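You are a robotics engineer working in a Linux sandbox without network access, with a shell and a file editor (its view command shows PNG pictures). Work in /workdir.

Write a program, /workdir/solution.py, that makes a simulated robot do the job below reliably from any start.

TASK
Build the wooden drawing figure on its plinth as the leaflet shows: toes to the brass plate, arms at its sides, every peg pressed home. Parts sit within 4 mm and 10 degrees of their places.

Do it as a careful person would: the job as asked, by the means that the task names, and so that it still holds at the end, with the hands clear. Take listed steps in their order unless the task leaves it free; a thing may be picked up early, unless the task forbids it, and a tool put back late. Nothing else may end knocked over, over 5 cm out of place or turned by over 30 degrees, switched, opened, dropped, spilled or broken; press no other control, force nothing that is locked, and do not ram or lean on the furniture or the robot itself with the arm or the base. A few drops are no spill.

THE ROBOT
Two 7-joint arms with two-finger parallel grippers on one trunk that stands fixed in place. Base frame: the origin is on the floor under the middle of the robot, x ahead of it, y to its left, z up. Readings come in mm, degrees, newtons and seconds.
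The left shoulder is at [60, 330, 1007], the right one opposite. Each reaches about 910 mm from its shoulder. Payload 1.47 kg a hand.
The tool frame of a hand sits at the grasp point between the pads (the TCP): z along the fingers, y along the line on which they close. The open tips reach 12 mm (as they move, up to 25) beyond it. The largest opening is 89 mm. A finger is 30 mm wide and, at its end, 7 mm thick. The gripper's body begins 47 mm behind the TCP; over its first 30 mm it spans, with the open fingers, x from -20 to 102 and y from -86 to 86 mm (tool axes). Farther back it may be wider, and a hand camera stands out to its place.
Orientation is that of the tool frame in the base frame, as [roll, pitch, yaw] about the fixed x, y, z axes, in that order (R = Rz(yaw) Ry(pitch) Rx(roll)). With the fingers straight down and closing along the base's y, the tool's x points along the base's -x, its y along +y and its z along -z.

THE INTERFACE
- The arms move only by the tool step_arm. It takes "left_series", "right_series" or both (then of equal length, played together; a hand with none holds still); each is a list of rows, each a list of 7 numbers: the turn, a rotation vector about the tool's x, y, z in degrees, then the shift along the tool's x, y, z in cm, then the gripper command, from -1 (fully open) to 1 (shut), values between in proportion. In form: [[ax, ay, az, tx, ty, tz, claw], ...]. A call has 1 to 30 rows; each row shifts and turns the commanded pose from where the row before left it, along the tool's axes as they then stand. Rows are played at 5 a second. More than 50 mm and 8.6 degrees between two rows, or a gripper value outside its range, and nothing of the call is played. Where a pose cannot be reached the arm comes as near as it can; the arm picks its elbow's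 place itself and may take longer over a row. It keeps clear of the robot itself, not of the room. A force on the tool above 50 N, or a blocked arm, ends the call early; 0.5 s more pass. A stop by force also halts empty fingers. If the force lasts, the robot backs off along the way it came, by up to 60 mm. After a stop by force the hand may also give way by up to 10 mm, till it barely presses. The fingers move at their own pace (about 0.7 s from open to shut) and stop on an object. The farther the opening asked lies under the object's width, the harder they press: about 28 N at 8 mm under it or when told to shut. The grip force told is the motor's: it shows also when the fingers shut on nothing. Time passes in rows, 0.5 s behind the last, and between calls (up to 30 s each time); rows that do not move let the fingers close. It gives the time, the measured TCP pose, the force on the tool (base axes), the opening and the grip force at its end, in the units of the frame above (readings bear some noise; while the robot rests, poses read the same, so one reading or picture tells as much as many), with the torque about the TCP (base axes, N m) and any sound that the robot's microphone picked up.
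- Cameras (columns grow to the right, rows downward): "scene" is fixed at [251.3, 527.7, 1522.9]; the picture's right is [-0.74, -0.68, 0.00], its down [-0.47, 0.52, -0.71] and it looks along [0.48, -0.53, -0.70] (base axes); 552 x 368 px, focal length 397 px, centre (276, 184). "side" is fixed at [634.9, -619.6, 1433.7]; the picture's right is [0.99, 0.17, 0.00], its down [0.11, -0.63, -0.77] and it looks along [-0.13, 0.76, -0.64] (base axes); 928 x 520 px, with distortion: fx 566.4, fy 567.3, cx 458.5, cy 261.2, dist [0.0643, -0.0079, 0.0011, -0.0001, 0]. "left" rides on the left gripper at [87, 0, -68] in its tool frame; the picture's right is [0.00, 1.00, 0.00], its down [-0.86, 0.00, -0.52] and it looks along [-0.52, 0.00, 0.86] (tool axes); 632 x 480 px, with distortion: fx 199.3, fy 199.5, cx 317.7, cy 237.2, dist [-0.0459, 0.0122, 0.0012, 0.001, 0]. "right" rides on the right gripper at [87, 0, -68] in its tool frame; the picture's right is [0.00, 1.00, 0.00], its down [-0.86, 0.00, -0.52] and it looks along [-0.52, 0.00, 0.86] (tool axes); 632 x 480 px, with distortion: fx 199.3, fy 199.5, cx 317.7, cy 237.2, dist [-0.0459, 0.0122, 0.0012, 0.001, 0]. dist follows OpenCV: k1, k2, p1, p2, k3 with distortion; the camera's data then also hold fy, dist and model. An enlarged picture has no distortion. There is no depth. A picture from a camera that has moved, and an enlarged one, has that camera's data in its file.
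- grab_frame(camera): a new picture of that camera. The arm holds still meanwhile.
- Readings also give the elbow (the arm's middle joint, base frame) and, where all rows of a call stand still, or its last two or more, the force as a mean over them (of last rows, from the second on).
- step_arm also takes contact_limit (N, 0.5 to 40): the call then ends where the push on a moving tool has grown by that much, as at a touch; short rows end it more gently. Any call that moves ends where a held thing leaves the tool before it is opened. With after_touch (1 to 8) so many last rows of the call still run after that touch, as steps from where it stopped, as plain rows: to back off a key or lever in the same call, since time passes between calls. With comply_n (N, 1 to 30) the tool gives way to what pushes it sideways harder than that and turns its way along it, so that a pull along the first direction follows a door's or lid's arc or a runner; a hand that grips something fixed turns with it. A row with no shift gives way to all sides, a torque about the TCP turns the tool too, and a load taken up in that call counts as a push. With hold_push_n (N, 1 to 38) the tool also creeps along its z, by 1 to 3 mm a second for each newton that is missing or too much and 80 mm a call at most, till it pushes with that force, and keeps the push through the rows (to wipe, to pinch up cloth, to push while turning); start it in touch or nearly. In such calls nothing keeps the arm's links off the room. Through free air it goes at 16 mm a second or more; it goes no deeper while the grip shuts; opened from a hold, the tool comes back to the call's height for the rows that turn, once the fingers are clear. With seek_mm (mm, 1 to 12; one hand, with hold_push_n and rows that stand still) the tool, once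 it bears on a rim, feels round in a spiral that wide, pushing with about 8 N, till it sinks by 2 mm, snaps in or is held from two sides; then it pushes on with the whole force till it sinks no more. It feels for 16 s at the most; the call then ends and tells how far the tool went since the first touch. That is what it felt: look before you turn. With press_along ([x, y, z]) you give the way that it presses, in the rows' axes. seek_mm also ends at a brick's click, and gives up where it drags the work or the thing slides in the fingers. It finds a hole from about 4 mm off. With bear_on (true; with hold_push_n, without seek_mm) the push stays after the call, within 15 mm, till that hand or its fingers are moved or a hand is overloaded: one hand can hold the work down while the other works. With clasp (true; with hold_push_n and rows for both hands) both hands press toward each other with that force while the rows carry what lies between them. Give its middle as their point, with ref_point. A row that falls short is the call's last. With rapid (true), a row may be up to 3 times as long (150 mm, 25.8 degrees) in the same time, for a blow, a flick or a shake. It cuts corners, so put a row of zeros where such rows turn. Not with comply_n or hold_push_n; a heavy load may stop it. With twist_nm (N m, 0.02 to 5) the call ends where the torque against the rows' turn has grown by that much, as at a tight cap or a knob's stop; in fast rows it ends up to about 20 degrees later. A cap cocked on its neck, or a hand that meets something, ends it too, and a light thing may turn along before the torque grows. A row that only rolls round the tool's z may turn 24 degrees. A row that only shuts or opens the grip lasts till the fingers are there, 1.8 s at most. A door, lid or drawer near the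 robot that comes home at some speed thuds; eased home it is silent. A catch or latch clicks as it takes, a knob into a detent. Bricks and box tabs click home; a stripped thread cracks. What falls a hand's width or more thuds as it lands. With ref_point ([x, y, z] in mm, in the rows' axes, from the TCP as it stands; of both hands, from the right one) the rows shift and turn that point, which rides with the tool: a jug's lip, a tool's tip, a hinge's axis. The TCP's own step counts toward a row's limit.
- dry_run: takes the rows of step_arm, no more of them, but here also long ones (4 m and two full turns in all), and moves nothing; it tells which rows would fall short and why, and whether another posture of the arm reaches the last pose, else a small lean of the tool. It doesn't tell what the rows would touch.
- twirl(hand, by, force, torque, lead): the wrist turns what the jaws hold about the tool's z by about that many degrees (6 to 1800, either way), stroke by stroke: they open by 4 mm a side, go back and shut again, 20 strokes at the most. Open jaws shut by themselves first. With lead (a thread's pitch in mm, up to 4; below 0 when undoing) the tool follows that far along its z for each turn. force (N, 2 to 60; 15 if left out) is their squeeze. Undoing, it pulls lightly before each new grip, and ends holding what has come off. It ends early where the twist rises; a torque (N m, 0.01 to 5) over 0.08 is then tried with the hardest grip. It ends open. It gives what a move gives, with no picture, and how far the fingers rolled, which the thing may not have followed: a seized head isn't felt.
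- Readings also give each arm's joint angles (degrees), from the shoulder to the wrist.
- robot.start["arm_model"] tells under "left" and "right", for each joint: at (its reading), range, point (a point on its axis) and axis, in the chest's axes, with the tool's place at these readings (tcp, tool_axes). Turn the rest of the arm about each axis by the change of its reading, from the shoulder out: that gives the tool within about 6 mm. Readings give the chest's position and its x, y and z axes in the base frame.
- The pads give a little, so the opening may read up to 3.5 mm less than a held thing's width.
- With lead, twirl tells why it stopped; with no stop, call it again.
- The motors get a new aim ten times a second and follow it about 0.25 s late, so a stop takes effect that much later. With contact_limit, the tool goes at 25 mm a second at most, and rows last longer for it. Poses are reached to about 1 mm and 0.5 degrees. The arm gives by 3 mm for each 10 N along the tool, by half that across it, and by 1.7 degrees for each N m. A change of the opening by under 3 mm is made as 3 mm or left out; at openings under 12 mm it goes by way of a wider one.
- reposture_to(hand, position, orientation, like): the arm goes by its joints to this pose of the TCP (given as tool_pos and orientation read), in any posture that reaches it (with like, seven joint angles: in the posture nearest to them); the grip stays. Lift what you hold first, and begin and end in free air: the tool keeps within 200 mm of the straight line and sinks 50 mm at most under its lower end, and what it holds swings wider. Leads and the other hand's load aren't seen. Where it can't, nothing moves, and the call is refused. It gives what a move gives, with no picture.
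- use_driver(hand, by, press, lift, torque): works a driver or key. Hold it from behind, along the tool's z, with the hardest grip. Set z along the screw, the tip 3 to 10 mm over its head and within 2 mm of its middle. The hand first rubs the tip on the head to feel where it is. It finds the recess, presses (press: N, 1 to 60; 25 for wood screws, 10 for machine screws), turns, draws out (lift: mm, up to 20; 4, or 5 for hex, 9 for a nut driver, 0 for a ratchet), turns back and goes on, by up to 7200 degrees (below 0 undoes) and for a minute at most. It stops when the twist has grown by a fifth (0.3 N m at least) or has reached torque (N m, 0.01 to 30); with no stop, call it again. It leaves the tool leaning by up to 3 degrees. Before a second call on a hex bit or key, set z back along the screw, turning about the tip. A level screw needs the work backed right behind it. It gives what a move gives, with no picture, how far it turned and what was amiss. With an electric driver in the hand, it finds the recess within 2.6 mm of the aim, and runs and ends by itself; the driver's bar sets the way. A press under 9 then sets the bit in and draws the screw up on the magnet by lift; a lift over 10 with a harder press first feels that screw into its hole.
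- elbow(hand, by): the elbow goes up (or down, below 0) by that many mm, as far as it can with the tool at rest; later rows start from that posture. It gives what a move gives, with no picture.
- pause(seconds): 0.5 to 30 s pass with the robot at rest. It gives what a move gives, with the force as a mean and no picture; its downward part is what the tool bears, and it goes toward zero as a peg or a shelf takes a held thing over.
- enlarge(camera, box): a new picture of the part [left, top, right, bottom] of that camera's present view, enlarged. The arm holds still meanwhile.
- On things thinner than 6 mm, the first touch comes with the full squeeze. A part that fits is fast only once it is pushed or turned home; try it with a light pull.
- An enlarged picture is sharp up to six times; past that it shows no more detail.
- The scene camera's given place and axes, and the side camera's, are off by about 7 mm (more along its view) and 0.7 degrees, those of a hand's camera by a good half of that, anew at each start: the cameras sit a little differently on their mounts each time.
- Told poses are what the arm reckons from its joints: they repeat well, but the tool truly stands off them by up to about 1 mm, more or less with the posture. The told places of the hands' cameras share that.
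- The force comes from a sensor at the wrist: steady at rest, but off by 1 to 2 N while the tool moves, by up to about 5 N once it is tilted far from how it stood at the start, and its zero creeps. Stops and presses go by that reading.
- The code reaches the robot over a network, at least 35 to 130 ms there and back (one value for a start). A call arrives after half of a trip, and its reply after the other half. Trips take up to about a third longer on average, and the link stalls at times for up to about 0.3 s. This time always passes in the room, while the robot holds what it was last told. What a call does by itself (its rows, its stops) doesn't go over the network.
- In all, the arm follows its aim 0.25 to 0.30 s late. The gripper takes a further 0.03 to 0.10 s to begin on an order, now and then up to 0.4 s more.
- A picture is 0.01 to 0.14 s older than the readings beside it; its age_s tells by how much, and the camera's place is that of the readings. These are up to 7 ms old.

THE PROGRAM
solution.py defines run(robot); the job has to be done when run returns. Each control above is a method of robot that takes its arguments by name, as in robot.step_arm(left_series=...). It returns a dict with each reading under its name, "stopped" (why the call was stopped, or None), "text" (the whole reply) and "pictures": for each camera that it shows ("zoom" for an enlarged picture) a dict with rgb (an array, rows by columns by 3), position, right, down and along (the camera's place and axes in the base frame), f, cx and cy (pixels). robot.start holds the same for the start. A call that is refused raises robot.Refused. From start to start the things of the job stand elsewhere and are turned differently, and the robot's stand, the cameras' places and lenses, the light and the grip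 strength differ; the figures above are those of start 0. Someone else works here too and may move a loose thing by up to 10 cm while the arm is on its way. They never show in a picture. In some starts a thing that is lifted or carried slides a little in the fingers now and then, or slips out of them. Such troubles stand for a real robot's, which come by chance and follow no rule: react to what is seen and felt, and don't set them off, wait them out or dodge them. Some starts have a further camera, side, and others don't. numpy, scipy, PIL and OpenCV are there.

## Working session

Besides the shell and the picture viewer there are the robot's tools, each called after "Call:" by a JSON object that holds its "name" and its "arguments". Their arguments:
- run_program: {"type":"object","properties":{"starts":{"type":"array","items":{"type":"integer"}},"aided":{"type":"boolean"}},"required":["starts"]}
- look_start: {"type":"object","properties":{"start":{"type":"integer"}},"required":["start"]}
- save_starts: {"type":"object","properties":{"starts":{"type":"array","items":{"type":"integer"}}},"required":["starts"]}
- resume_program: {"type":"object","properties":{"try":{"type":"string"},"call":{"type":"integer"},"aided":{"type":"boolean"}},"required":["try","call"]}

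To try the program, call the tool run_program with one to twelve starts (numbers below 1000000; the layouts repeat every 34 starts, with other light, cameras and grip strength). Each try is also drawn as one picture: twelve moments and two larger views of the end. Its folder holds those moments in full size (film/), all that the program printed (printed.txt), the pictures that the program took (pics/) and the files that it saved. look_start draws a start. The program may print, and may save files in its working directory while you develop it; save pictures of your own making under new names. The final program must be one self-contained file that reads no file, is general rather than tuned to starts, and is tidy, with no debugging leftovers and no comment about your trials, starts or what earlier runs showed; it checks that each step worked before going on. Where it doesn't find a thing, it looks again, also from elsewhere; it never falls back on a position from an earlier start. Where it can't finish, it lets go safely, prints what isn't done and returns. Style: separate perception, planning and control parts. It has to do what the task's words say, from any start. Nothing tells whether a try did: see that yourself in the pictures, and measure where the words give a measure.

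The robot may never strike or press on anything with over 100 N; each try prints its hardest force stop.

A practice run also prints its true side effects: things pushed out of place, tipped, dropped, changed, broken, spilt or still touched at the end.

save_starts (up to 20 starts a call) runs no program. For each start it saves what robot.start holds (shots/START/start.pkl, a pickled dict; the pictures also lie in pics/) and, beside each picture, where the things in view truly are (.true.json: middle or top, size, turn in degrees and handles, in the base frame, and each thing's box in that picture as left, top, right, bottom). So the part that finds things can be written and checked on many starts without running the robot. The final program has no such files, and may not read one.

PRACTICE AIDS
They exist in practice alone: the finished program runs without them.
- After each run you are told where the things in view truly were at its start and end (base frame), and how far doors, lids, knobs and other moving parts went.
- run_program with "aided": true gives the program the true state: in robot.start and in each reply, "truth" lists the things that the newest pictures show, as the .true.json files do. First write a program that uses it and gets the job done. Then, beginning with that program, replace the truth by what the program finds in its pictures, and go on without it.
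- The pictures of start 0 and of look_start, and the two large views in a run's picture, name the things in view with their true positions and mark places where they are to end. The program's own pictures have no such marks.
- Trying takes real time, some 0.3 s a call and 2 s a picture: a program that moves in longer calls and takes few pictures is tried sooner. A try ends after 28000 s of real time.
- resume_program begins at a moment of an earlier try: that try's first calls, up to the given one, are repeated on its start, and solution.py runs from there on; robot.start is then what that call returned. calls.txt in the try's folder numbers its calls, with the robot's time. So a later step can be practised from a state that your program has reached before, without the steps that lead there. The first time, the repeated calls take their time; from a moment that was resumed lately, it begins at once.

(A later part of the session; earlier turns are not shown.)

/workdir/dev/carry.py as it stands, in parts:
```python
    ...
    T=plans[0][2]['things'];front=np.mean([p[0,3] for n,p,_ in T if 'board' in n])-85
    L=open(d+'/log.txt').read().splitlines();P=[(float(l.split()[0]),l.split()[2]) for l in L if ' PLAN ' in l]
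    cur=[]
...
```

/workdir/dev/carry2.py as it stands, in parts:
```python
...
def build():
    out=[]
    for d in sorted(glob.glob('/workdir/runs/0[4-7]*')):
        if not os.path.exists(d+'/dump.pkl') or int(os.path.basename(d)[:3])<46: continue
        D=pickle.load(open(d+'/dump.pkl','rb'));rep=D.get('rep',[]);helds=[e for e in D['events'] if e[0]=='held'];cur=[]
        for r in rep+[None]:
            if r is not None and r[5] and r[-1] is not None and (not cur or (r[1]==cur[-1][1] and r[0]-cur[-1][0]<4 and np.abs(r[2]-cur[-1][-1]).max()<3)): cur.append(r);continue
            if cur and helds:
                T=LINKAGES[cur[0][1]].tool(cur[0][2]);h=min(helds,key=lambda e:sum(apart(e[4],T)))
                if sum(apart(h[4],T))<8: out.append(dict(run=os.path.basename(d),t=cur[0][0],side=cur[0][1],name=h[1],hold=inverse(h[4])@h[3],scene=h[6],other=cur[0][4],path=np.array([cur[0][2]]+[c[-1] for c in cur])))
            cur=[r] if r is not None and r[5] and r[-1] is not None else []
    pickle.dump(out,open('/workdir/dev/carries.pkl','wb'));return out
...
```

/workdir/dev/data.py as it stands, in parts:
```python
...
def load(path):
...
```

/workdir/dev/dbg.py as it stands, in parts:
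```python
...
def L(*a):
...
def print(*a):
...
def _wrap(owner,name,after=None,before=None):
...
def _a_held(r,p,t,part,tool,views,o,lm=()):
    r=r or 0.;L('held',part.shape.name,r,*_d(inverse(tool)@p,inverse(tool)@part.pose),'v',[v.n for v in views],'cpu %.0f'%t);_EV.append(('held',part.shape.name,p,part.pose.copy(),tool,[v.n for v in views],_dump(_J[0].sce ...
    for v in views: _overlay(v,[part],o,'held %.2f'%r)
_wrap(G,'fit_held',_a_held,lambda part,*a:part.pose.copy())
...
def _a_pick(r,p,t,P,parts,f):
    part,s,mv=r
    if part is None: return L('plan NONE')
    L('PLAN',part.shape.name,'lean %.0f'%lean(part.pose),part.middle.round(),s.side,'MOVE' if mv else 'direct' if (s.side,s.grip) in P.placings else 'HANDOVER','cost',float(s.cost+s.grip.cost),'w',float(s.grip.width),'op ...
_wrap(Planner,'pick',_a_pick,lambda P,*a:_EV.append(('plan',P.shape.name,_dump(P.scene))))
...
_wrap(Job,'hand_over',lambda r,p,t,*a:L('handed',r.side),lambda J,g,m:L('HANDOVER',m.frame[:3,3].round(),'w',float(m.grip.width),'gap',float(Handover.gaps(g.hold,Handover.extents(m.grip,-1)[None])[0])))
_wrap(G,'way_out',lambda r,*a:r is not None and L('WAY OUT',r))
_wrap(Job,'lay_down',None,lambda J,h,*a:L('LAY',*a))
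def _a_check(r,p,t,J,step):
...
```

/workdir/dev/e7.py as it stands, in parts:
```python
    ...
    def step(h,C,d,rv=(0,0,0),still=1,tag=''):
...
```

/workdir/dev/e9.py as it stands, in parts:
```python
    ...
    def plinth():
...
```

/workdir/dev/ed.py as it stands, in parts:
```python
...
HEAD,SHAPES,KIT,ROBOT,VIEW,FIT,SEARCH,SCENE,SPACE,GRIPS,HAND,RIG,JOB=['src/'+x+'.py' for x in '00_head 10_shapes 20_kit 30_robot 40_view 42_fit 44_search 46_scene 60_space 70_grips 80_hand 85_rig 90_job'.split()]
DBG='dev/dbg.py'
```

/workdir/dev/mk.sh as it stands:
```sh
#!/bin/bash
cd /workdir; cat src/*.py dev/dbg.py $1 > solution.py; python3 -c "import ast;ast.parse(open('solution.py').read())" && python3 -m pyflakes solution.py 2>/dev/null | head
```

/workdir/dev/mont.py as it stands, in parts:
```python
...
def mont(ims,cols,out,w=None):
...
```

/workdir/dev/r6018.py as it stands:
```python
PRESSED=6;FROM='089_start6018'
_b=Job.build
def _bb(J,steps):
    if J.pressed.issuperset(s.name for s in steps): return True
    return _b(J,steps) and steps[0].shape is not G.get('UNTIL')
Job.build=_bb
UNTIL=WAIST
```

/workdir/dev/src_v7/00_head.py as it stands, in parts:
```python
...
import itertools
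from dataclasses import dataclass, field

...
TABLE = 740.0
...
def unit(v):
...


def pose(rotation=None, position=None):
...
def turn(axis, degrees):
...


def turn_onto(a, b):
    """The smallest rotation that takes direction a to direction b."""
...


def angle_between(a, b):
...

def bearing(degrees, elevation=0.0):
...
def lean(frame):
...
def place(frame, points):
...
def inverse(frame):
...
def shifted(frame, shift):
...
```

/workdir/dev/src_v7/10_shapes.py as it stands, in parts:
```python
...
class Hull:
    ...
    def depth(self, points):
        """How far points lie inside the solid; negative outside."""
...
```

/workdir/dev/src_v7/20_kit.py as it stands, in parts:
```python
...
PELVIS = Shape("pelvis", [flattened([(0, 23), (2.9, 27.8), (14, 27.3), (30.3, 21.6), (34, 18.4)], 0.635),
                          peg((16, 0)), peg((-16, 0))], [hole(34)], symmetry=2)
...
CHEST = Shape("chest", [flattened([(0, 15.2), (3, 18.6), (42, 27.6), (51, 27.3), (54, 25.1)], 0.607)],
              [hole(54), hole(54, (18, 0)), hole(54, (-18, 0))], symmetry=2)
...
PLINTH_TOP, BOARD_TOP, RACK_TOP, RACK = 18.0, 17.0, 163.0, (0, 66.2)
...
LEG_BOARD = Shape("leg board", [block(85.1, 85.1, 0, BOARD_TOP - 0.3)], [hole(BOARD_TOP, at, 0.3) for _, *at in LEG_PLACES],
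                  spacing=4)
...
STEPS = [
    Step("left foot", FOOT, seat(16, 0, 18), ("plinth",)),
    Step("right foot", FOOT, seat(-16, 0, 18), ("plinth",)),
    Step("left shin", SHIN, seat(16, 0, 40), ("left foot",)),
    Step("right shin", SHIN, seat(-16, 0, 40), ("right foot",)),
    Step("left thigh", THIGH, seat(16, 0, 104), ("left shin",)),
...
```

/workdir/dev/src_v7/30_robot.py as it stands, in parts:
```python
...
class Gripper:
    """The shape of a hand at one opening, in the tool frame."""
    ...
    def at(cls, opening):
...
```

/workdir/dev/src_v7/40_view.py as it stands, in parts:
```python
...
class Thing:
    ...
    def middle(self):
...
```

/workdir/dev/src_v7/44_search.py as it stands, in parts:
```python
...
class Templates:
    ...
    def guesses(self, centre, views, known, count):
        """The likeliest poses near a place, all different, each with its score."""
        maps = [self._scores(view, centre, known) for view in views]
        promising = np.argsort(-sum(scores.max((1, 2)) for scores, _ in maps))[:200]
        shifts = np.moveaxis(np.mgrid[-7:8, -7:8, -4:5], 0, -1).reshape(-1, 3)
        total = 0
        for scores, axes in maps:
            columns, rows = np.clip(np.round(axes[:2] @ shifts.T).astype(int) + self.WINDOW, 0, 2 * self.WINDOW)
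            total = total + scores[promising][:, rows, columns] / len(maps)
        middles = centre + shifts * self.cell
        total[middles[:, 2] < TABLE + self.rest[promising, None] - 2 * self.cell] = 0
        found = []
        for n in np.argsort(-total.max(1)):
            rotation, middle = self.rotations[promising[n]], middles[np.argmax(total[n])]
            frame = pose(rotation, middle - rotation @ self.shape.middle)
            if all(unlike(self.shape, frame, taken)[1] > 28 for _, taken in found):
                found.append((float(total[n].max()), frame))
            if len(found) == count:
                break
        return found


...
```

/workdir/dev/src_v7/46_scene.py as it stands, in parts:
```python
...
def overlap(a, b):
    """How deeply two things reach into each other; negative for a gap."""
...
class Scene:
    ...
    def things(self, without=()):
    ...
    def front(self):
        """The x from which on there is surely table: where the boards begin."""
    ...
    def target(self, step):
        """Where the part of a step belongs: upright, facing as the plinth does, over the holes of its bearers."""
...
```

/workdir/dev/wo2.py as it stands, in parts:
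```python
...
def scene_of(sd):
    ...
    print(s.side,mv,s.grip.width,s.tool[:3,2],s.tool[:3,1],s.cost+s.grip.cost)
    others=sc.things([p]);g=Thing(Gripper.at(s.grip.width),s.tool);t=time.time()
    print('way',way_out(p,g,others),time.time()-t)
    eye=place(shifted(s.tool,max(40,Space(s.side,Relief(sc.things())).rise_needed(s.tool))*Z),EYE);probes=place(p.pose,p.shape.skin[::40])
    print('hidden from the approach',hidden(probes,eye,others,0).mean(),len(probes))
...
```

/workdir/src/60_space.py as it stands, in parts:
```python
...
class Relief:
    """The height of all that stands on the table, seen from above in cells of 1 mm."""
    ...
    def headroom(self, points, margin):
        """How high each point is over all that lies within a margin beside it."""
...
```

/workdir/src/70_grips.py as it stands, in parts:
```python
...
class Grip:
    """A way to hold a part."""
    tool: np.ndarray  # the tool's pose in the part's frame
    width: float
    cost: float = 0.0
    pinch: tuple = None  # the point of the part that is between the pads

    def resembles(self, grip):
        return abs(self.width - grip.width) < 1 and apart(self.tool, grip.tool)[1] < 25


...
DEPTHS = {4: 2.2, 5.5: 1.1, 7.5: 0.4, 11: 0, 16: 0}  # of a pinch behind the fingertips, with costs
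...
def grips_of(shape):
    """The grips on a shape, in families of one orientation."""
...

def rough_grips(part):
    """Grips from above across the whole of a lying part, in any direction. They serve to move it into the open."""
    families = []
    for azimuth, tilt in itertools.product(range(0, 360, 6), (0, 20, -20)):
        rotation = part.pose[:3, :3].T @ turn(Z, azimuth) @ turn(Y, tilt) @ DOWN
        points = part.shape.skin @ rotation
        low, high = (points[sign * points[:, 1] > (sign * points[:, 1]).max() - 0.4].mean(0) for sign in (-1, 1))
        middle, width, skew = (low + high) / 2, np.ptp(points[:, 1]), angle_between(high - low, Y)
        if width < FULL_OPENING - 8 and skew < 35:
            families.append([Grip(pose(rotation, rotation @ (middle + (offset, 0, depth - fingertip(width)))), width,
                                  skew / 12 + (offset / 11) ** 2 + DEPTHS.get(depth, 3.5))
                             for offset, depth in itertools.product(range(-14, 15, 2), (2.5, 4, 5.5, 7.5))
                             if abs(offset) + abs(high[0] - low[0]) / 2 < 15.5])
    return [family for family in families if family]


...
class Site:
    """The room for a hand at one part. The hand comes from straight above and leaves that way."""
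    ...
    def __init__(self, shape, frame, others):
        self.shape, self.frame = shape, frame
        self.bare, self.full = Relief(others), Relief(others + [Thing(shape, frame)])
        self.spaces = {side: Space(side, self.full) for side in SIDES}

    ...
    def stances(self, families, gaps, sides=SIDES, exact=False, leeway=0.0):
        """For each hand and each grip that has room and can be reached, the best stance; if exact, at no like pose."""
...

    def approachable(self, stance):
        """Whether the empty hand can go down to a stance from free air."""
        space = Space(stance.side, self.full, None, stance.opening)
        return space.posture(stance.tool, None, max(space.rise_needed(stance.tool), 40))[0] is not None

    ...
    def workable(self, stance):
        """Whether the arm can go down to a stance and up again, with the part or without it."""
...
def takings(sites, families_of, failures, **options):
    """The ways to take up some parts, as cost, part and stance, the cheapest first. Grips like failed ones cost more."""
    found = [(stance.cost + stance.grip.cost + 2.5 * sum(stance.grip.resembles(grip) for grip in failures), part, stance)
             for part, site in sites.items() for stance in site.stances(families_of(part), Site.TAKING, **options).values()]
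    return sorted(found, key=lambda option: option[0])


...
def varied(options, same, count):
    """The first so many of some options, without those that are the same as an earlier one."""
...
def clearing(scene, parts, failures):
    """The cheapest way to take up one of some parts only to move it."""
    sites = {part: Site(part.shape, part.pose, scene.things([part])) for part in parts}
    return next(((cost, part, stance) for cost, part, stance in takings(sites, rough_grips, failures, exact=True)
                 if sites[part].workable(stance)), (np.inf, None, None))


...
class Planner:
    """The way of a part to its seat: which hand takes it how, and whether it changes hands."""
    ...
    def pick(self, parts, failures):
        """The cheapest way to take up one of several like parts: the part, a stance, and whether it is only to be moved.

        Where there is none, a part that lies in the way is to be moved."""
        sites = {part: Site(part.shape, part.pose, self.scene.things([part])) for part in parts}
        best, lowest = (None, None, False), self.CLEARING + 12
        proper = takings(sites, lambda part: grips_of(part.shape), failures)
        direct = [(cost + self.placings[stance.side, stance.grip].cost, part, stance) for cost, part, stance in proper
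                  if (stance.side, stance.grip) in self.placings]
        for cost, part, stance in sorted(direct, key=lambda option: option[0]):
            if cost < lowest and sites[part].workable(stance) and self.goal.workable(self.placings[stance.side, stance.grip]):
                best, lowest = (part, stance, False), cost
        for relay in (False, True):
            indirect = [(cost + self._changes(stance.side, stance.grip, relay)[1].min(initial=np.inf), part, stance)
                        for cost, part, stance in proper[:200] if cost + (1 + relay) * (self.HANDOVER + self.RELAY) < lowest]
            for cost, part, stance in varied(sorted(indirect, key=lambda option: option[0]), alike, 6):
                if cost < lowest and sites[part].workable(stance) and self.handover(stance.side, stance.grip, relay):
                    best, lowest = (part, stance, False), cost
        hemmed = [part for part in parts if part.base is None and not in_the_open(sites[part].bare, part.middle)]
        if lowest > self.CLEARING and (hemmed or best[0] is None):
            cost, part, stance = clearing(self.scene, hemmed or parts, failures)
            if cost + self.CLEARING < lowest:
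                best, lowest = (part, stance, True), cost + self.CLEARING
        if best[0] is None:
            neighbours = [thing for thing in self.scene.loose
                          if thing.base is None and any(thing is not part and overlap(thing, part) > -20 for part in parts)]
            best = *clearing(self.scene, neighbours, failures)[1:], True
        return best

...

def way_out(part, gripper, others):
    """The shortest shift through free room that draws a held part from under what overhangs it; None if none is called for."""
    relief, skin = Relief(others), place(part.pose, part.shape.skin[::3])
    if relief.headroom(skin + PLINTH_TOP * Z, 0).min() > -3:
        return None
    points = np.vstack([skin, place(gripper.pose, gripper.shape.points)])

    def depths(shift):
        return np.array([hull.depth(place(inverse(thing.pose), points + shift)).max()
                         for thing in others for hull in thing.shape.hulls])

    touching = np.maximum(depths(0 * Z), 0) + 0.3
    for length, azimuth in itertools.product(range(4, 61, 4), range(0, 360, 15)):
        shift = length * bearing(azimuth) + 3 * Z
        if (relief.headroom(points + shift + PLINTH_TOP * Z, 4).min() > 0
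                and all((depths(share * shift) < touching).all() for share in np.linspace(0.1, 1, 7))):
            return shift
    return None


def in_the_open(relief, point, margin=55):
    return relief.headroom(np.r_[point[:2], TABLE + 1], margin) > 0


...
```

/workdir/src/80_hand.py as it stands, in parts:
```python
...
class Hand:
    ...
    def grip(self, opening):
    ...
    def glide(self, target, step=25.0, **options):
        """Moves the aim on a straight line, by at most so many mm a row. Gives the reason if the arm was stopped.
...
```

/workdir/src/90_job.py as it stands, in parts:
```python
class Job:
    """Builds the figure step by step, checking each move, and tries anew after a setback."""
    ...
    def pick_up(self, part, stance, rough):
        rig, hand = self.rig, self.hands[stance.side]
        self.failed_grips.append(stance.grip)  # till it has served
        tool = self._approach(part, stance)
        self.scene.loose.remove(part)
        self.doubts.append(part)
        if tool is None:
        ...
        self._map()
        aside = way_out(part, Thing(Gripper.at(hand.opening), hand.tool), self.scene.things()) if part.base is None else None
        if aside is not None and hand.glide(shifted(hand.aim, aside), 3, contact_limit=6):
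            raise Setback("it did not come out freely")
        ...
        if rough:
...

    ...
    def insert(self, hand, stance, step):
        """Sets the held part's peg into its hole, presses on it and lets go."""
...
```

```bash
cd /workdir && python - <<'E'
def sub(f,a,b):
    s=open(f).read();assert s.count(a)==1,(f,a,s.count(a));open(f,'w').write(s.replace(a,b))
s=open('src/70_grips.py').read();i=s.index('def way_out(');j=s.index('def in_the_open(');open('src/70_grips.py','w').write(s[:i]+s[j:])
sub('src/70_grips.py','''    cost: float

    @property
    def tool(self):''','''    cost: float
    aside: np.ndarray = None  # the shift with which the part has to be drawn out before it is lifted

    @property
    def tool(self):''')
sub('src/70_grips.py','''        self.shape, self.frame = shape, frame
        self.bare''','''        self.shape, self.frame, self.others = shape, frame, others
        self.bare''')
sub('src/70_grips.py','''    def approachable(self, stance):''','''    def exits(self):
        """For each direction, the shortest free shift that draws the part from under what overhangs it; None if nothing does."""
        skin = place(self.frame, self.shape.skin[::3])
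        if self.bare.headroom(skin + PLINTH_TOP * Z, 0).min() > -3:
            return None

        def depths(shift):
            return np.array([hull.depth(place(inverse(thing.pose), skin + shift)).max()
                             for thing in self.others for hull in thing.shape.hulls])

        touching, found = np.maximum(depths(0 * Z), 0) + 0.3, []
        for azimuth in range(0, 360, 10):
            shifts = (length * bearing(azimuth) + 3 * Z for length in range(4, 81, 4))
            shift = next((shift for shift in shifts if self.bare.headroom(skin + shift + PLINTH_TOP * Z, 4).min() > 0), None)
            if shift is not None and all((depths(share * shift) < touching).all() for share in np.linspace(0.1, 1, 7)):
                found.append(shift)
        return sorted(found, key=np.linalg.norm)

    def drawing_out(self, stance, exits):
        """A stance with the first of some exits along which the hand has room too; without one, it costs much more."""
        points = place(stance.tool, Gripper.at(stance.grip.width).points)
        aside = next((shift for shift in exits
                      if all(self.bare.headroom(points + share * shift, 1).min() > 0 for share in (1, 0.7, 0.4))), None)
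        return replace(stance, aside=aside, cost=stance.cost + (8 if aside is None else np.linalg.norm(aside) / 40))

    def approachable(self, stance):''')
sub('src/70_grips.py','''    found = [(stance.cost + stance.grip.cost + 2.5 * sum(stance.grip.resembles(grip) for grip in failures), part, stance)
             for part, site in sites.items() for stance in site.stances(families_of(part), Site.TAKING, **options).values()]
    return sorted''','''    found = []
    for part, site in sites.items():
        exits = site.exits() if part.base is None else None
        for stance in site.stances(families_of(part), Site.TAKING, **options).values():
            stance = stance if exits is None else site.drawing_out(stance, exits)
            found.append((stance.cost + stance.grip.cost + 2.5 * sum(map(stance.grip.resembles, failures)), part, stance))
    return sorted''')
sub('src/00_head.py','import dataclass, field','import dataclass, field, replace')
sub('src/90_job.py','''        aside = way_out(part, Thing(Gripper.at(hand.opening), hand.tool), self.scene.things()) if part.base is None else None
        if aside is not None and hand.glide(shifted(hand.aim, aside), 3, contact_limit=6):''','''        if stance.aside is not None and hand.glide(shifted(hand.aim, stance.aside), 3, contact_limit=6):''')
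sub('dev/dbg.py',"_wrap(G,'way_out',lambda r,*a:r is not None and L('WAY OUT',r))\n","")
sub('dev/dbg.py',"'cpu %.0f'%t)\n_wrap(Planner,'pick'","'cpu %.0f'%t,'' if s.aside is None else 'ASIDE %s'%s.aside)\n_wrap(Planner,'pick'")
s=open('dev/wo2.py').read().replace("    others=sc.things([p]);g=Thing(Gripper.at(s.grip.width),s.tool);t=time.time()\n    print('way',way_out(p,g,others),time.time()-t)\n","    others=sc.things([p]);print('aside',s.aside,'exits',Site(p.shape,p.pose,others).exits(),time.process_time())\n");open('dev/wo2.py','w').write(s)
E
python dev/wo2.py
```

```text
[('trunk board', -0.3), ('arm', 2.9)]Traceback (most recent call last):
  File "/workdir/dev/wo2.py", line 18, in <module>
    print(s.side,mv,s.grip.width,s.tool[:3,2],s.tool[:3,1],s.cost+s.grip.cost)
          ^^^^^^
AttributeError: 'NoneType' object has no attribute 'side'
```

```bash
cd /workdir && cat > dev/wo3.py <<'E'
exec(open('/workdir/dev/wo2.py').read().split("if __name__")[0])
sd=[e for e in pickle.load(open('/workdir/runs/092_start6018/dump.pkl','rb'))['events'] if e[0]=='plan'][0][2]
for xy in ((676,-145),(673,-145)):
    sc=scene_of(sd);p=[t for t in sc.loose if t.shape is PELVIS][0];p.pose=pose(turn(Z,-63)@turn(X,180),(*xy,791))
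    site=Site(p.shape,p.pose,sc.things([p]));t=time.time();ex=site.exits();print(len(ex),np.array(ex),time.time()-t)
    for fam,o in ((lambda q:grips_of(q.shape),{}),(rough_grips,dict(exact=True))):
        t=time.time();T=takings({p:site},fam,[],**o);print(len(T),'with exit',sum(s.aside is not None for _,_,s in T),time.time()-t)
        for c,_,s in varied(T,alike,6): print('  %.1f'%c,s.side,'%.1f'%s.grip.width,s.tool[:3,2],s.tool[:3,0],s.aside,site.workable(s))
E
python dev/wo3.py
```

```text
17 [[-15.8   2.8   3. ]
 [-16.    0.    3. ]
 [-15.8  -2.8   3. ]
 [-15.   -5.5   3. ]
 [-17.3  10.    3. ]
 [-18.8   6.8   3. ]
 [-17.3 -10.    3. ]
 [-15.3 -12.9   3. ]
 [-18.4  15.4   3. ]
 [-15.4 -18.4   3. ]
 [-14.   24.2   3. ]
 [-18.   21.4   3. ]
 [-12.3  33.8   3. ]
 [ -6.9  39.4   3. ]
 [  0.   40.    3. ]
 [ 41.6  24.    3. ]
 [ 48.9  17.8   3. ]] 0.8519659042358398
0 with exit 0 0.9431600570678711
2 with exit 0 1.5485835075378418
  14.7 right 45.9 [ 0.3 -0.1 -0.9] [ 0.9 -0.3  0.3] None True
  15.2 left 45.9 [ 0.3 -0.1 -0.9] [ 0.9 -0.3  0.3] None True
15 [[-11.8   2.1   3. ]
 [-12.    0.    3. ]
 [-11.8  -2.1   3. ]
 [-12.3  10.3   3. ]
 [-13.9   8.    3. ]
 [-15.    5.5   3. ]
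 [-15.   -5.5   3. ]
 [-13.9  -8.    3. ]
 [-12.3 -10.3   3. ]
 [-12.9 -15.3   3. ]
 [-12.   20.8   3. ]
 [-12.  -20.8   3. ]
 [-15.4  18.4   3. ]
 [-10.9  30.1   3. ]
 [-10.9 -30.1   3. ]] 0.4971752166748047
0 with exit 0 0.5020706653594971
8 with exit 0 0.8591928482055664
  13.7 right 45.9 [ 0.3 -0.1 -0.9] [ 0.9 -0.3  0.3] None True
  14.2 left 45.9 [ 0.3 -0.1 -0.9] [ 0.9 -0.3  0.3] None False
  15.3 right 48.4 [ 0.3 -0.1 -0.9] [ 0.9 -0.2  0.3] None True
  15.9 left 48.4 [ 0.3 -0.1 -0.9] [ 0.9 -0.2  0.3] None False
```

```bash
cd /workdir && python - <<'E'
def sub(f,a,b):
    s=open(f).read();assert s.count(a)==1,(f,a,s.count(a));open(f,'w').write(s.replace(a,b))
sub('src/70_grips.py',"range(0, 360, 6), (0, 20, -20)):","range(0, 360, 6), (0, 20, -20, 40, -40, 60, -60)):")
sub('src/70_grips.py',"skew / 12 + (offset / 11) ** 2 + DEPTHS.get(depth, 3.5))","skew / 12 + (offset / 11) ** 2 + DEPTHS.get(depth, 3.5) + max(abs(tilt) - 20, 0) / 15)")
E
python dev/wo3.py | grep -v "^ \["
```

```text
17 [[-15.8   2.8   3. ]
0 with exit 0 1.1918389797210693
468 with exit 466 3.811479091644287
  4.6 right 45.9 [ 0.6 -0.2 -0.8] [-0.7  0.2 -0.6] [-15.8   2.8   3. ] True
  4.9 right 48.4 [ 0.6 -0.1 -0.8] [-0.7  0.2 -0.6] [-15.8   2.8   3. ] True
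  4.9 left 45.9 [ 0.6 -0.2 -0.8] [-0.7  0.2 -0.6] [-15.8   2.8   3. ] True
  5.3 left 48.4 [ 0.6 -0.1 -0.8] [-0.7  0.2 -0.6] [-15.8   2.8   3. ] True
  5.4 right 44.1 [ 0.6 -0.3 -0.8] [-0.7  0.3 -0.6] [-15.8   2.8   3. ] True
  5.6 right 50.4 [ 0.6 -0.1 -0.8] [-0.8  0.1 -0.6] [-15.8   2.8   3. ] True
15 [[-11.8   2.1   3. ]
0 with exit 0 0.523651123046875
560 with exit 552 1.5307536125183105
  4.5 right 45.9 [ 0.6 -0.2 -0.8] [-0.7  0.2 -0.6] [-11.8   2.1   3. ] True
  4.6 right 48.4 [ 0.6 -0.1 -0.8] [-0.7  0.2 -0.6] [-11.8   2.1   3. ] True
  4.8 left 45.9 [ 0.6 -0.2 -0.8] [-0.7  0.2 -0.6] [-11.8   2.1   3. ] True
  4.8 right 44.1 [ 0.6 -0.3 -0.8] [-0.7  0.3 -0.6] [-11.8   2.1   3. ] True
  4.9 left 48.4 [ 0.6 -0.1 -0.8] [-0.7  0.2 -0.6] [-11.8   2.1   3. ] True
  5.0 right 50.4 [ 0.6 -0.1 -0.8] [-0.8  0.1 -0.6] [-11.8   2.1   3. ] True
```

```bash
cd /workdir && cat > dev/reg.py <<'E'
import glob,os,pickle,time,sys
os.environ['OMP_NUM_THREADS']=os.environ['OPENBLAS_NUM_THREADS']='1'
import numpy as np
which=sys.argv[1]
for _f in sorted(glob.glob('/workdir/%s/*.py'%('src' if which=='new' else 'dev/src_v7'))): exec(compile(open(_f).read(),_f,'exec'))
cv2.setNumThreads(1)
exec('BY='+open('/workdir/dev/wo2.py').read().split('BY=')[1].split("if __name__")[0])
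np.set_printoptions(precision=1,suppress=True,linewidth=200)
seen=set();t0=time.time()
for d in sorted(glob.glob('/workdir/runs/0[4-7]*')):
    if not os.path.exists(d+'/dump.pkl') or int(os.path.basename(d)[:3])<41: continue
    E=[e for e in pickle.load(open(d+'/dump.pkl','rb'))['events'] if e[0]=='plan'];P=[l.split() for l in open(d+'/log.txt') if ' PLAN ' in l or 'plan NONE' in l]
    if len(E)!=len(P): continue
    for e,l in zip(E,P):
        if 'NONE' not in l and not ('MOVE' in l or 'HANDOVER' in l and float(l[l.index('cost')+1])>4.5 or float(l[l.index('cost')+1])>8.5): continue
        sc=scene_of(e[2]);parts=[t for t in sc.loose if t.shape.name==e[1]]
        key=(e[1],tuple(sorted(tuple((t.middle[:2]/12).round()) for t in parts)))
        if key in seen: continue
        seen.add(key);step=max((s for s in STEPS if s.shape.name==e[1] and s.name not in sc.figure),key=lambda s:sc.target(s)[0,3])
        t=time.process_time();part,s,mv=Planner(sc,step).pick(parts,[])
        print(os.path.basename(d),l[0],e[1],*((part.middle.round(),s.side,mv,'w %.1f'%s.grip.width,'tilt %.0f'%angle_between(s.tool[:3,2],-Z),'cost %.1f'%(s.cost+s.grip.cost)) if part else ['NONE']),'| %.0f'%(time.process_time()-t),flush=True)
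E
(timeout 540 python dev/reg.py old > /tmp/reg_old.txt 2>&1 &) ; timeout 560 python dev/reg.py new > /tmp/reg_new.txt 2>&1; sleep 2; wc -l /tmp/reg_*.txt; n=$(wc -l < /tmp/reg_new.txt); diff <(head -$n /tmp/reg_old.txt | cut -d'|' -f1) <(cut -d'|' -f1 /tmp/reg_new.txt) | grep '^[<>]'; for f in old new; do cut -d'|' -f2 /tmp/reg_$f.txt | sort -n | tail -4 | tr '\n' ' '; echo; done
```

```text
   68 /tmp/reg_new.txt
   68 /tmp/reg_old.txt
  136 total
< 041_start148 1239 chest [ 803. -266.  755.] right True w 57.7 tilt 20 cost 5.3 
> 041_start148 1239 chest [ 803. -266.  755.] right True w 57.7 tilt 40 cost 5.1 
 5  6  6  7 
 6  6  6  7 
```

```bash
cd /workdir && cat > dev/mc.py <<'E'
import glob,os,pickle,time,sys
os.environ['OMP_NUM_THREADS']=os.environ['OPENBLAS_NUM_THREADS']='1'
exec(open('/workdir/dev/wo2.py').read().split("if __name__")[0]);cv2.setNumThreads(1)
rng=np.random.default_rng(int(sys.argv[1]));EV=[]
for d in sorted(glob.glob('/workdir/runs/04[67]*')):
    if os.path.exists(d+'/dump.pkl'): EV+=[(os.path.basename(d),e) for e in pickle.load(open(d+'/dump.pkl','rb'))['events'] if e[0]=='plan']
def resting(shape):
    H=ConvexHull(shape.corners);c=shape.middle;d=unit(rng.normal(size=3))
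    for _ in range(400):   # roll downhill on the support function
        h=lambda v:((shape.corners-c)@v.T).max(0)
        cand=unit(d+.06*rng.normal(size=(30,3)));k=np.argmin(h(cand))
        if h(cand)[k]<h(d[None])[0]-1e-4: d=cand[k]
    return turn(Z,rng.uniform(0,360))@turn_onto(d,-Z)
t0=time.time();bad=[]
while time.time()-t0<float(sys.argv[2]):
    run,e=EV[rng.integers(len(EV))];sc=scene_of(e[2]);parts=[t for t in sc.loose if t.shape.name==e[1]]
    steps=[s for s in STEPS if s.shape.name==e[1] and s.name not in sc.figure];step=max(steps,key=lambda s:sc.target(s)[0,3])
    old=parts[0];sc.loose.remove(old);sh=old.shape;R=resting(sh);oth=sc.things()
    for _ in range(50):
        u=rng.uniform()**2;xy=(old.middle*(1-u)+sc.plinth.middle*u)[:2]+rng.normal(0,55,2)
        if xy[0]<sc.front()-40: continue
        base=Relief([sc.plinth,*[Thing(LEG_BOARD,b.pose) for b in sc.boards]]);z=TABLE-base.headroom(np.r_[xy,TABLE],0)
        T=pose(R,np.r_[xy,z-((sh.corners-sh.middle)@R[2]).min()+.05]-R@sh.middle);p=Thing(sh,T)
        if max(max(overlap(p,o),overlap(o,p) if o.shape.radius<80 else -9) for o in oth)<.2: break
    else: continue
    sc.loose.append(p);t=time.process_time();part,s,mv=Planner(sc,step).pick([p],[])
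    near=sorted(((round(float(overlap(p,o)),0),o.shape.name) for o in oth if overlap(p,o)>-15),reverse=True)[:3]
    print('NONE' if part is None else 'OTHER' if part is not p else 'MOVE' if mv else 'ok',sh.name,run,p.middle.round(),'lean %.0f'%lean(T),near,'' if s is None else 'cost %.1f %s'%(s.cost+s.grip.cost,'' if s.aside is None else 'aside'),'%.0f'%(time.process_time()-t),flush=True)
    if part is None: bad.append((e,T,step.name));pickle.dump(bad,open('/tmp/bad%s.pkl'%sys.argv[1],'wb'))
E
(python dev/mc.py 1 330 > /tmp/mc1.txt 2>&1 &); python dev/mc.py 2 330 > /tmp/mc2.txt 2>&1; sleep 8; cat /tmp/mc[12].txt | awk '{print $1}' | sort | uniq -c; cat /tmp/mc[12].txt | grep -c aside; cat /tmp/mc[12].txt | grep -E "^NONE|^OTHER|Error" | cut -c1-170
```

```text
     42 MOVE
      8 NONE
    138 ok
14
NONE neck 047_start1023 [646. -35. 764.] lean 93 [(-0.0, 'trunk board'), (-2.0, 'arm')]  2
NONE arm 047_start1015 [ 651. -159.  747.] lean 80 [(-11.0, 'trunk board')]  3
NONE pelvis 047_start1017 [ 744. -123.  774.] lean 102 [(-0.0, 'plinth'), (-7.0, 'foot'), (-11.0, 'shin')]  1
NONE arm 047_start1015 [612. -50. 766.] lean 89 [(-2.0, 'plinth'), (-6.0, 'foot'), (-11.0, 'shin')]  1
NONE arm 047_start1018 [ 735. -225.  748.] lean 89 [(-12.0, 'trunk board')]  2
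NONE waist ball 047_start1017 [ 685. -265.  768.] lean 46 [(-0.0, 'trunk board'), (-2.0, 'chest')]  4
NONE arm 047_start1013 [ 826. -113.  747.] lean 80 []  1
NONE arm 047_start1020 [ 858. -204.  748.] lean 89 []  1
```

```bash
cd /workdir && cat > dev/mc2.py <<'E'
exec(open('/workdir/dev/wo2.py').read().split("if __name__")[0])
ims=[]
for e,T,name in pickle.load(open('/tmp/bad1.pkl','rb'))+pickle.load(open('/tmp/bad2.pkl','rb')):
    sc=scene_of(e[2]);old=[t for t in sc.loose if t.shape.name==e[1]][0];sc.loose.remove(old);p=Thing(old.shape,T);sc.loose.append(p)
    site=Site(p.shape,T,sc.things([p]));ex=site.exits()
    A=takings({p:site},lambda q:grips_of(q.shape),[]);B=takings({p:site},rough_grips,[],exact=True)
    r=Planner(sc,[s for s in STEPS if s.name==name][0]).pick([p],[])
    print(p.shape.name,p.middle.round(),'exits',ex and len(ex),'proper',len(A),[round(c,1) for c,_,_ in A[:1]],'rough fam',len(rough_grips(p)),'rough',len(B),[round(c,1) for c,_,_ in B[:1]],'work',sum(site.workable(s) for _,_,s in (A+B)[:20]),'->',r[0] and (r[2],round(r[1].cost+r[1].grip.cost,1)))
    H=Relief(sc.things([p])).heights;H2=Relief([p]).heights;x,y=(p.middle[:2]-Relief.CORNER).astype(int)
    im=np.repeat(np.uint8(np.clip(60+np.sqrt(H-740)*13,0,255))[...,None],3,2);im[H2>741,0]=255;im[H2>741,2]=0
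    ims.append(np.ascontiguousarray(im[x-150:x+150,y-150:y+150][::-1,::-1]))
sys.path.insert(0,'/workdir/dev');from mont import mont;mont(ims,4,'/workdir/pics/bad.png',300)
E
python dev/mc2.py
```

```text
neck [646. -35. 764.] exits 26 proper 0 [] rough fam 392 rough 0 [] work 0 -> None
arm [ 651. -159.  747.] exits None proper 14 [np.float64(1.8)] rough fam 14 rough 0 [] work 3 -> None
pelvis [ 744. -123.  774.] exits None proper 0 [] rough fam 420 rough 0 [] work 0 -> None
arm [612. -50. 766.] exits 11 proper 0 [] rough fam 28 rough 0 [] work 0 -> None
arm [ 735. -225.  748.] exits None proper 3 [np.float64(11.1)] rough fam 28 rough 0 [] work 0 -> None
waist ball [ 685. -265.  768.] exits 22 proper 0 [] rough fam 420 rough 0 [] work 0 -> None
arm [ 826. -113.  747.] exits None proper 0 [] rough fam 0 rough 0 [] work 0 -> None
arm [ 858. -204.  748.] exits None proper 0 [] rough fam 28 rough 0 [] work 0 -> None
```

View /workdir/pics/bad.png

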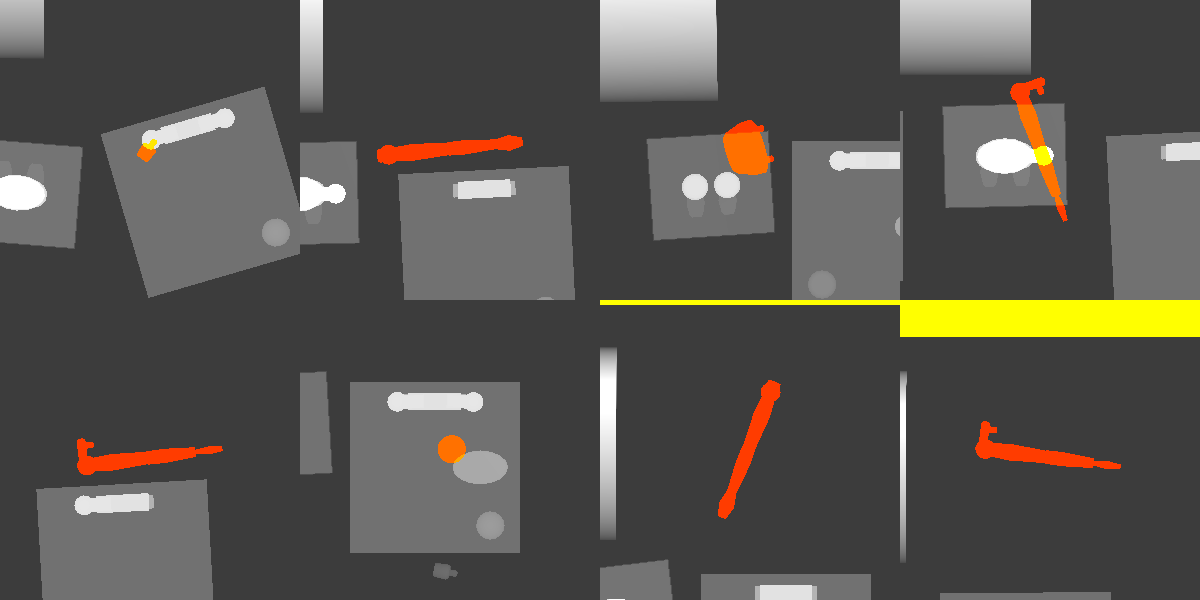

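```bash
cd /workdir && python - <<'E'
def sub(f,a,b):
    s=open(f).read();assert s.count(a)==1,(f,a,s.count(a));open(f,'w').write(s.replace(a,b))
sub('src/70_grips.py','''    return next(((cost, part, stance) for cost, part, stance in takings(sites, rough_grips, failures, exact=True)
                 if sites[part].workable(stance)), (np.inf, None, None))''','''    options = (option for families_of in (rough_grips, proper_grips)
               for option in takings(sites, families_of, failures, exact=families_of is rough_grips))
    return next(((cost, part, stance) for cost, part, stance in options if sites[part].workable(stance)), (np.inf, None, None))''')
sub('src/70_grips.py','takings(sites, lambda part: grips_of(part.shape), failures)','takings(sites, proper_grips, failures)')
sub('src/70_grips.py','''def rough_grips(part):''','''def proper_grips(part):
    return grips_of(part.shape)


def rough_grips(part):''')
E
python dev/mc2.py | cut -c1-150; cp dev/r6018.py dev/r6018b.py; cat >> dev/r6018b.py <<'E'
_st=Job._still_there;_K=[0]
def _stt(J,side,part):
    _K[0]+=1
    if _K[0]%2: L('FORCED MISS');return False
    return _st(J,side,part)
Job._still_there=_stt
UNTIL=CHEST
E
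dev/mk.sh dev/r6018b.py
```

```text
neck [646. -35. 764.] exits 26 proper 0 [] rough fam 392 rough 0 [] work 0 -> None
arm [ 651. -159.  747.] exits None proper 14 [np.float64(1.8)] rough fam 14 rough 0 [] work 3 -> (True, np.float64(2.0))
pelvis [ 744. -123.  774.] exits None proper 0 [] rough fam 420 rough 0 [] work 0 -> None
arm [612. -50. 766.] exits 11 proper 0 [] rough fam 28 rough 0 [] work 0 -> None
arm [ 735. -225.  748.] exits None proper 3 [np.float64(11.1)] rough fam 28 rough 0 [] work 0 -> None
waist ball [ 685. -265.  768.] exits 22 proper 0 [] rough fam 420 rough 0 [] work 0 -> None
arm [ 826. -113.  747.] exits None proper 0 [] rough fam 0 rough 0 [] work 0 -> None
arm [ 858. -204.  748.] exits None proper 0 [] rough fam 28 rough 0 [] work 0 -> None
```

Call:
{"name": "resume_program", "arguments": {"try": "089_start6018", "call": 645, "aided": false}}

```text
start 6018: the program ran to its end; ended at 1376 s after 382 calls; force stops 0; side effects: none; picture: runs/093_start6018/film.png
truly, at the start (base frame, mm): figure plinth middle [665.0, 15.0, 749.0], turned -86.0 degrees; wooden pelvis middle [628.0, -139.0, 770.0], turned -90.0 degrees; wooden arm middle [694.0, -149.0, 840.0], turned 90.0 degrees; wooden arm middle [695.0, -208.0, 840.0], turned -90.0 degrees; wooden foot middle [556.0, 220.0, 764.0], turned -90.0 degrees; wooden shin middle [518.0, 261.0, 749.0], turned 146.0 degrees; wooden thigh middle [670.0, 220.0, 786.0], turned -90.0 degrees; wooden foot middle [553.0, 82.0, 749.0], turned 21.0 degrees; wooden shin middle [670.0, 140.0, 785.0], turned -90.0 degrees; wooden thigh middle [679.0, 283.0, 752.0], turned 53.0 degrees; waist ball middle [601.0, -33.0, 751.0], turned 106.0 degrees; wooden chest piece middle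 [629.0, -224.0, 784.0], turned -90.0 degrees; wooden neck middle [571.0, -179.0, 760.0], turned -90.0 degrees; wooden head middle [571.0, -234.0, 771.0], turned -90.0 degrees
truly, at the end (base frame, mm): figure plinth middle [665.0, 15.0, 749.0], turned -86.0 degrees; wooden pelvis middle [665.0, 14.0, 924.0], turned -86.0 degrees; wooden arm middle [695.0, -149.0, 840.0], turned 91.0 degrees; wooden arm middle [695.0, -208.0, 840.0], turned -90.0 degrees; wooden foot middle [655.0, -2.0, 765.0], turned -87.0 degrees; wooden shin middle [664.0, 31.0, 808.0], turned 141.0 degrees; wooden thigh middle [666.0, -1.0, 873.0], turned -115.0 degrees; wooden foot middle [653.0, 30.0, 765.0], turned -88.0 degrees; wooden shin middle [666.0, -1.0, 808.0], turned -101.0 degrees; wooden thigh middle [664.0, 31.0, 874.0], turned 155.0 degrees; waist ball middle [665.0, 13.0, 951.0], turned 9.0 degrees; wooden chest piece middle [665.0, 12.0, 992.0], turned -86.0 degrees; wooden neck middle [570.0, -179.0, 760.0], turned -90.0 degrees; wooden head middle [571.0, -234.0, 771.0], turned -90.0 degrees
Not done. neck: not pressed into its place; left arm: not pressed into its place; right arm: not pressed into its place; head: not pressed into its place.
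```

```bash
cd /workdir && cp final/v7.py solution.py; cut -c1-150 runs/093*/log.txt | grep -E "PLAN|recheck|FORCED|>>|DONE|shut|HANDOVER|LAY|Error|POSTURE|REFUSED" | head -40
```

```text
 992 PLAN pelvis lean 99 [ 668. -129.  774.] right HANDOVER cost 6.30 w 55.40 open 71.40 tilt 66 cpu 6 ASIDE [-9.2  7.7  3. ]
1010 FORCED MISS
1021 recheck pelvis 0.76 [0.2 0.2 0.2] [ 0. -0.  0.] v 14
1045 shut right 54.40
1051 HANDOVER [585. -13. 868.] w 35.20 gap 4.80
1089 shut left 35.40
1132 shut left 0.00
1171 DONE pelvis
1171 PLAN waist ball lean 54 [601. -33. 752.] right direct cost 3.01 w 28.10 open 44.10 tilt 9 cpu 3 
1193 FORCED MISS
1203 recheck waist ball 0.86 [-0.5 -0.8 -0.1] [0.3 0.6 0.8] v 30
1221 shut right 27.20
1274 DONE waist ball
1274 PLAN chest lean 0 [ 629. -226.  784.] right direct cost 0.34 w 33.50 open 49.50 tilt 30 cpu 1 
1291 FORCED MISS
1296 recheck chest 0.89 [0.  1.  0.1] [-0.1  0.2 -0.7] v 37
1311 shut right 32.60
1358 DONE chest
1376 >> Not done. neck: not pressed into its place; left arm: not pressed into its place; right arm: not pressed into its place; head: not pressed int
```

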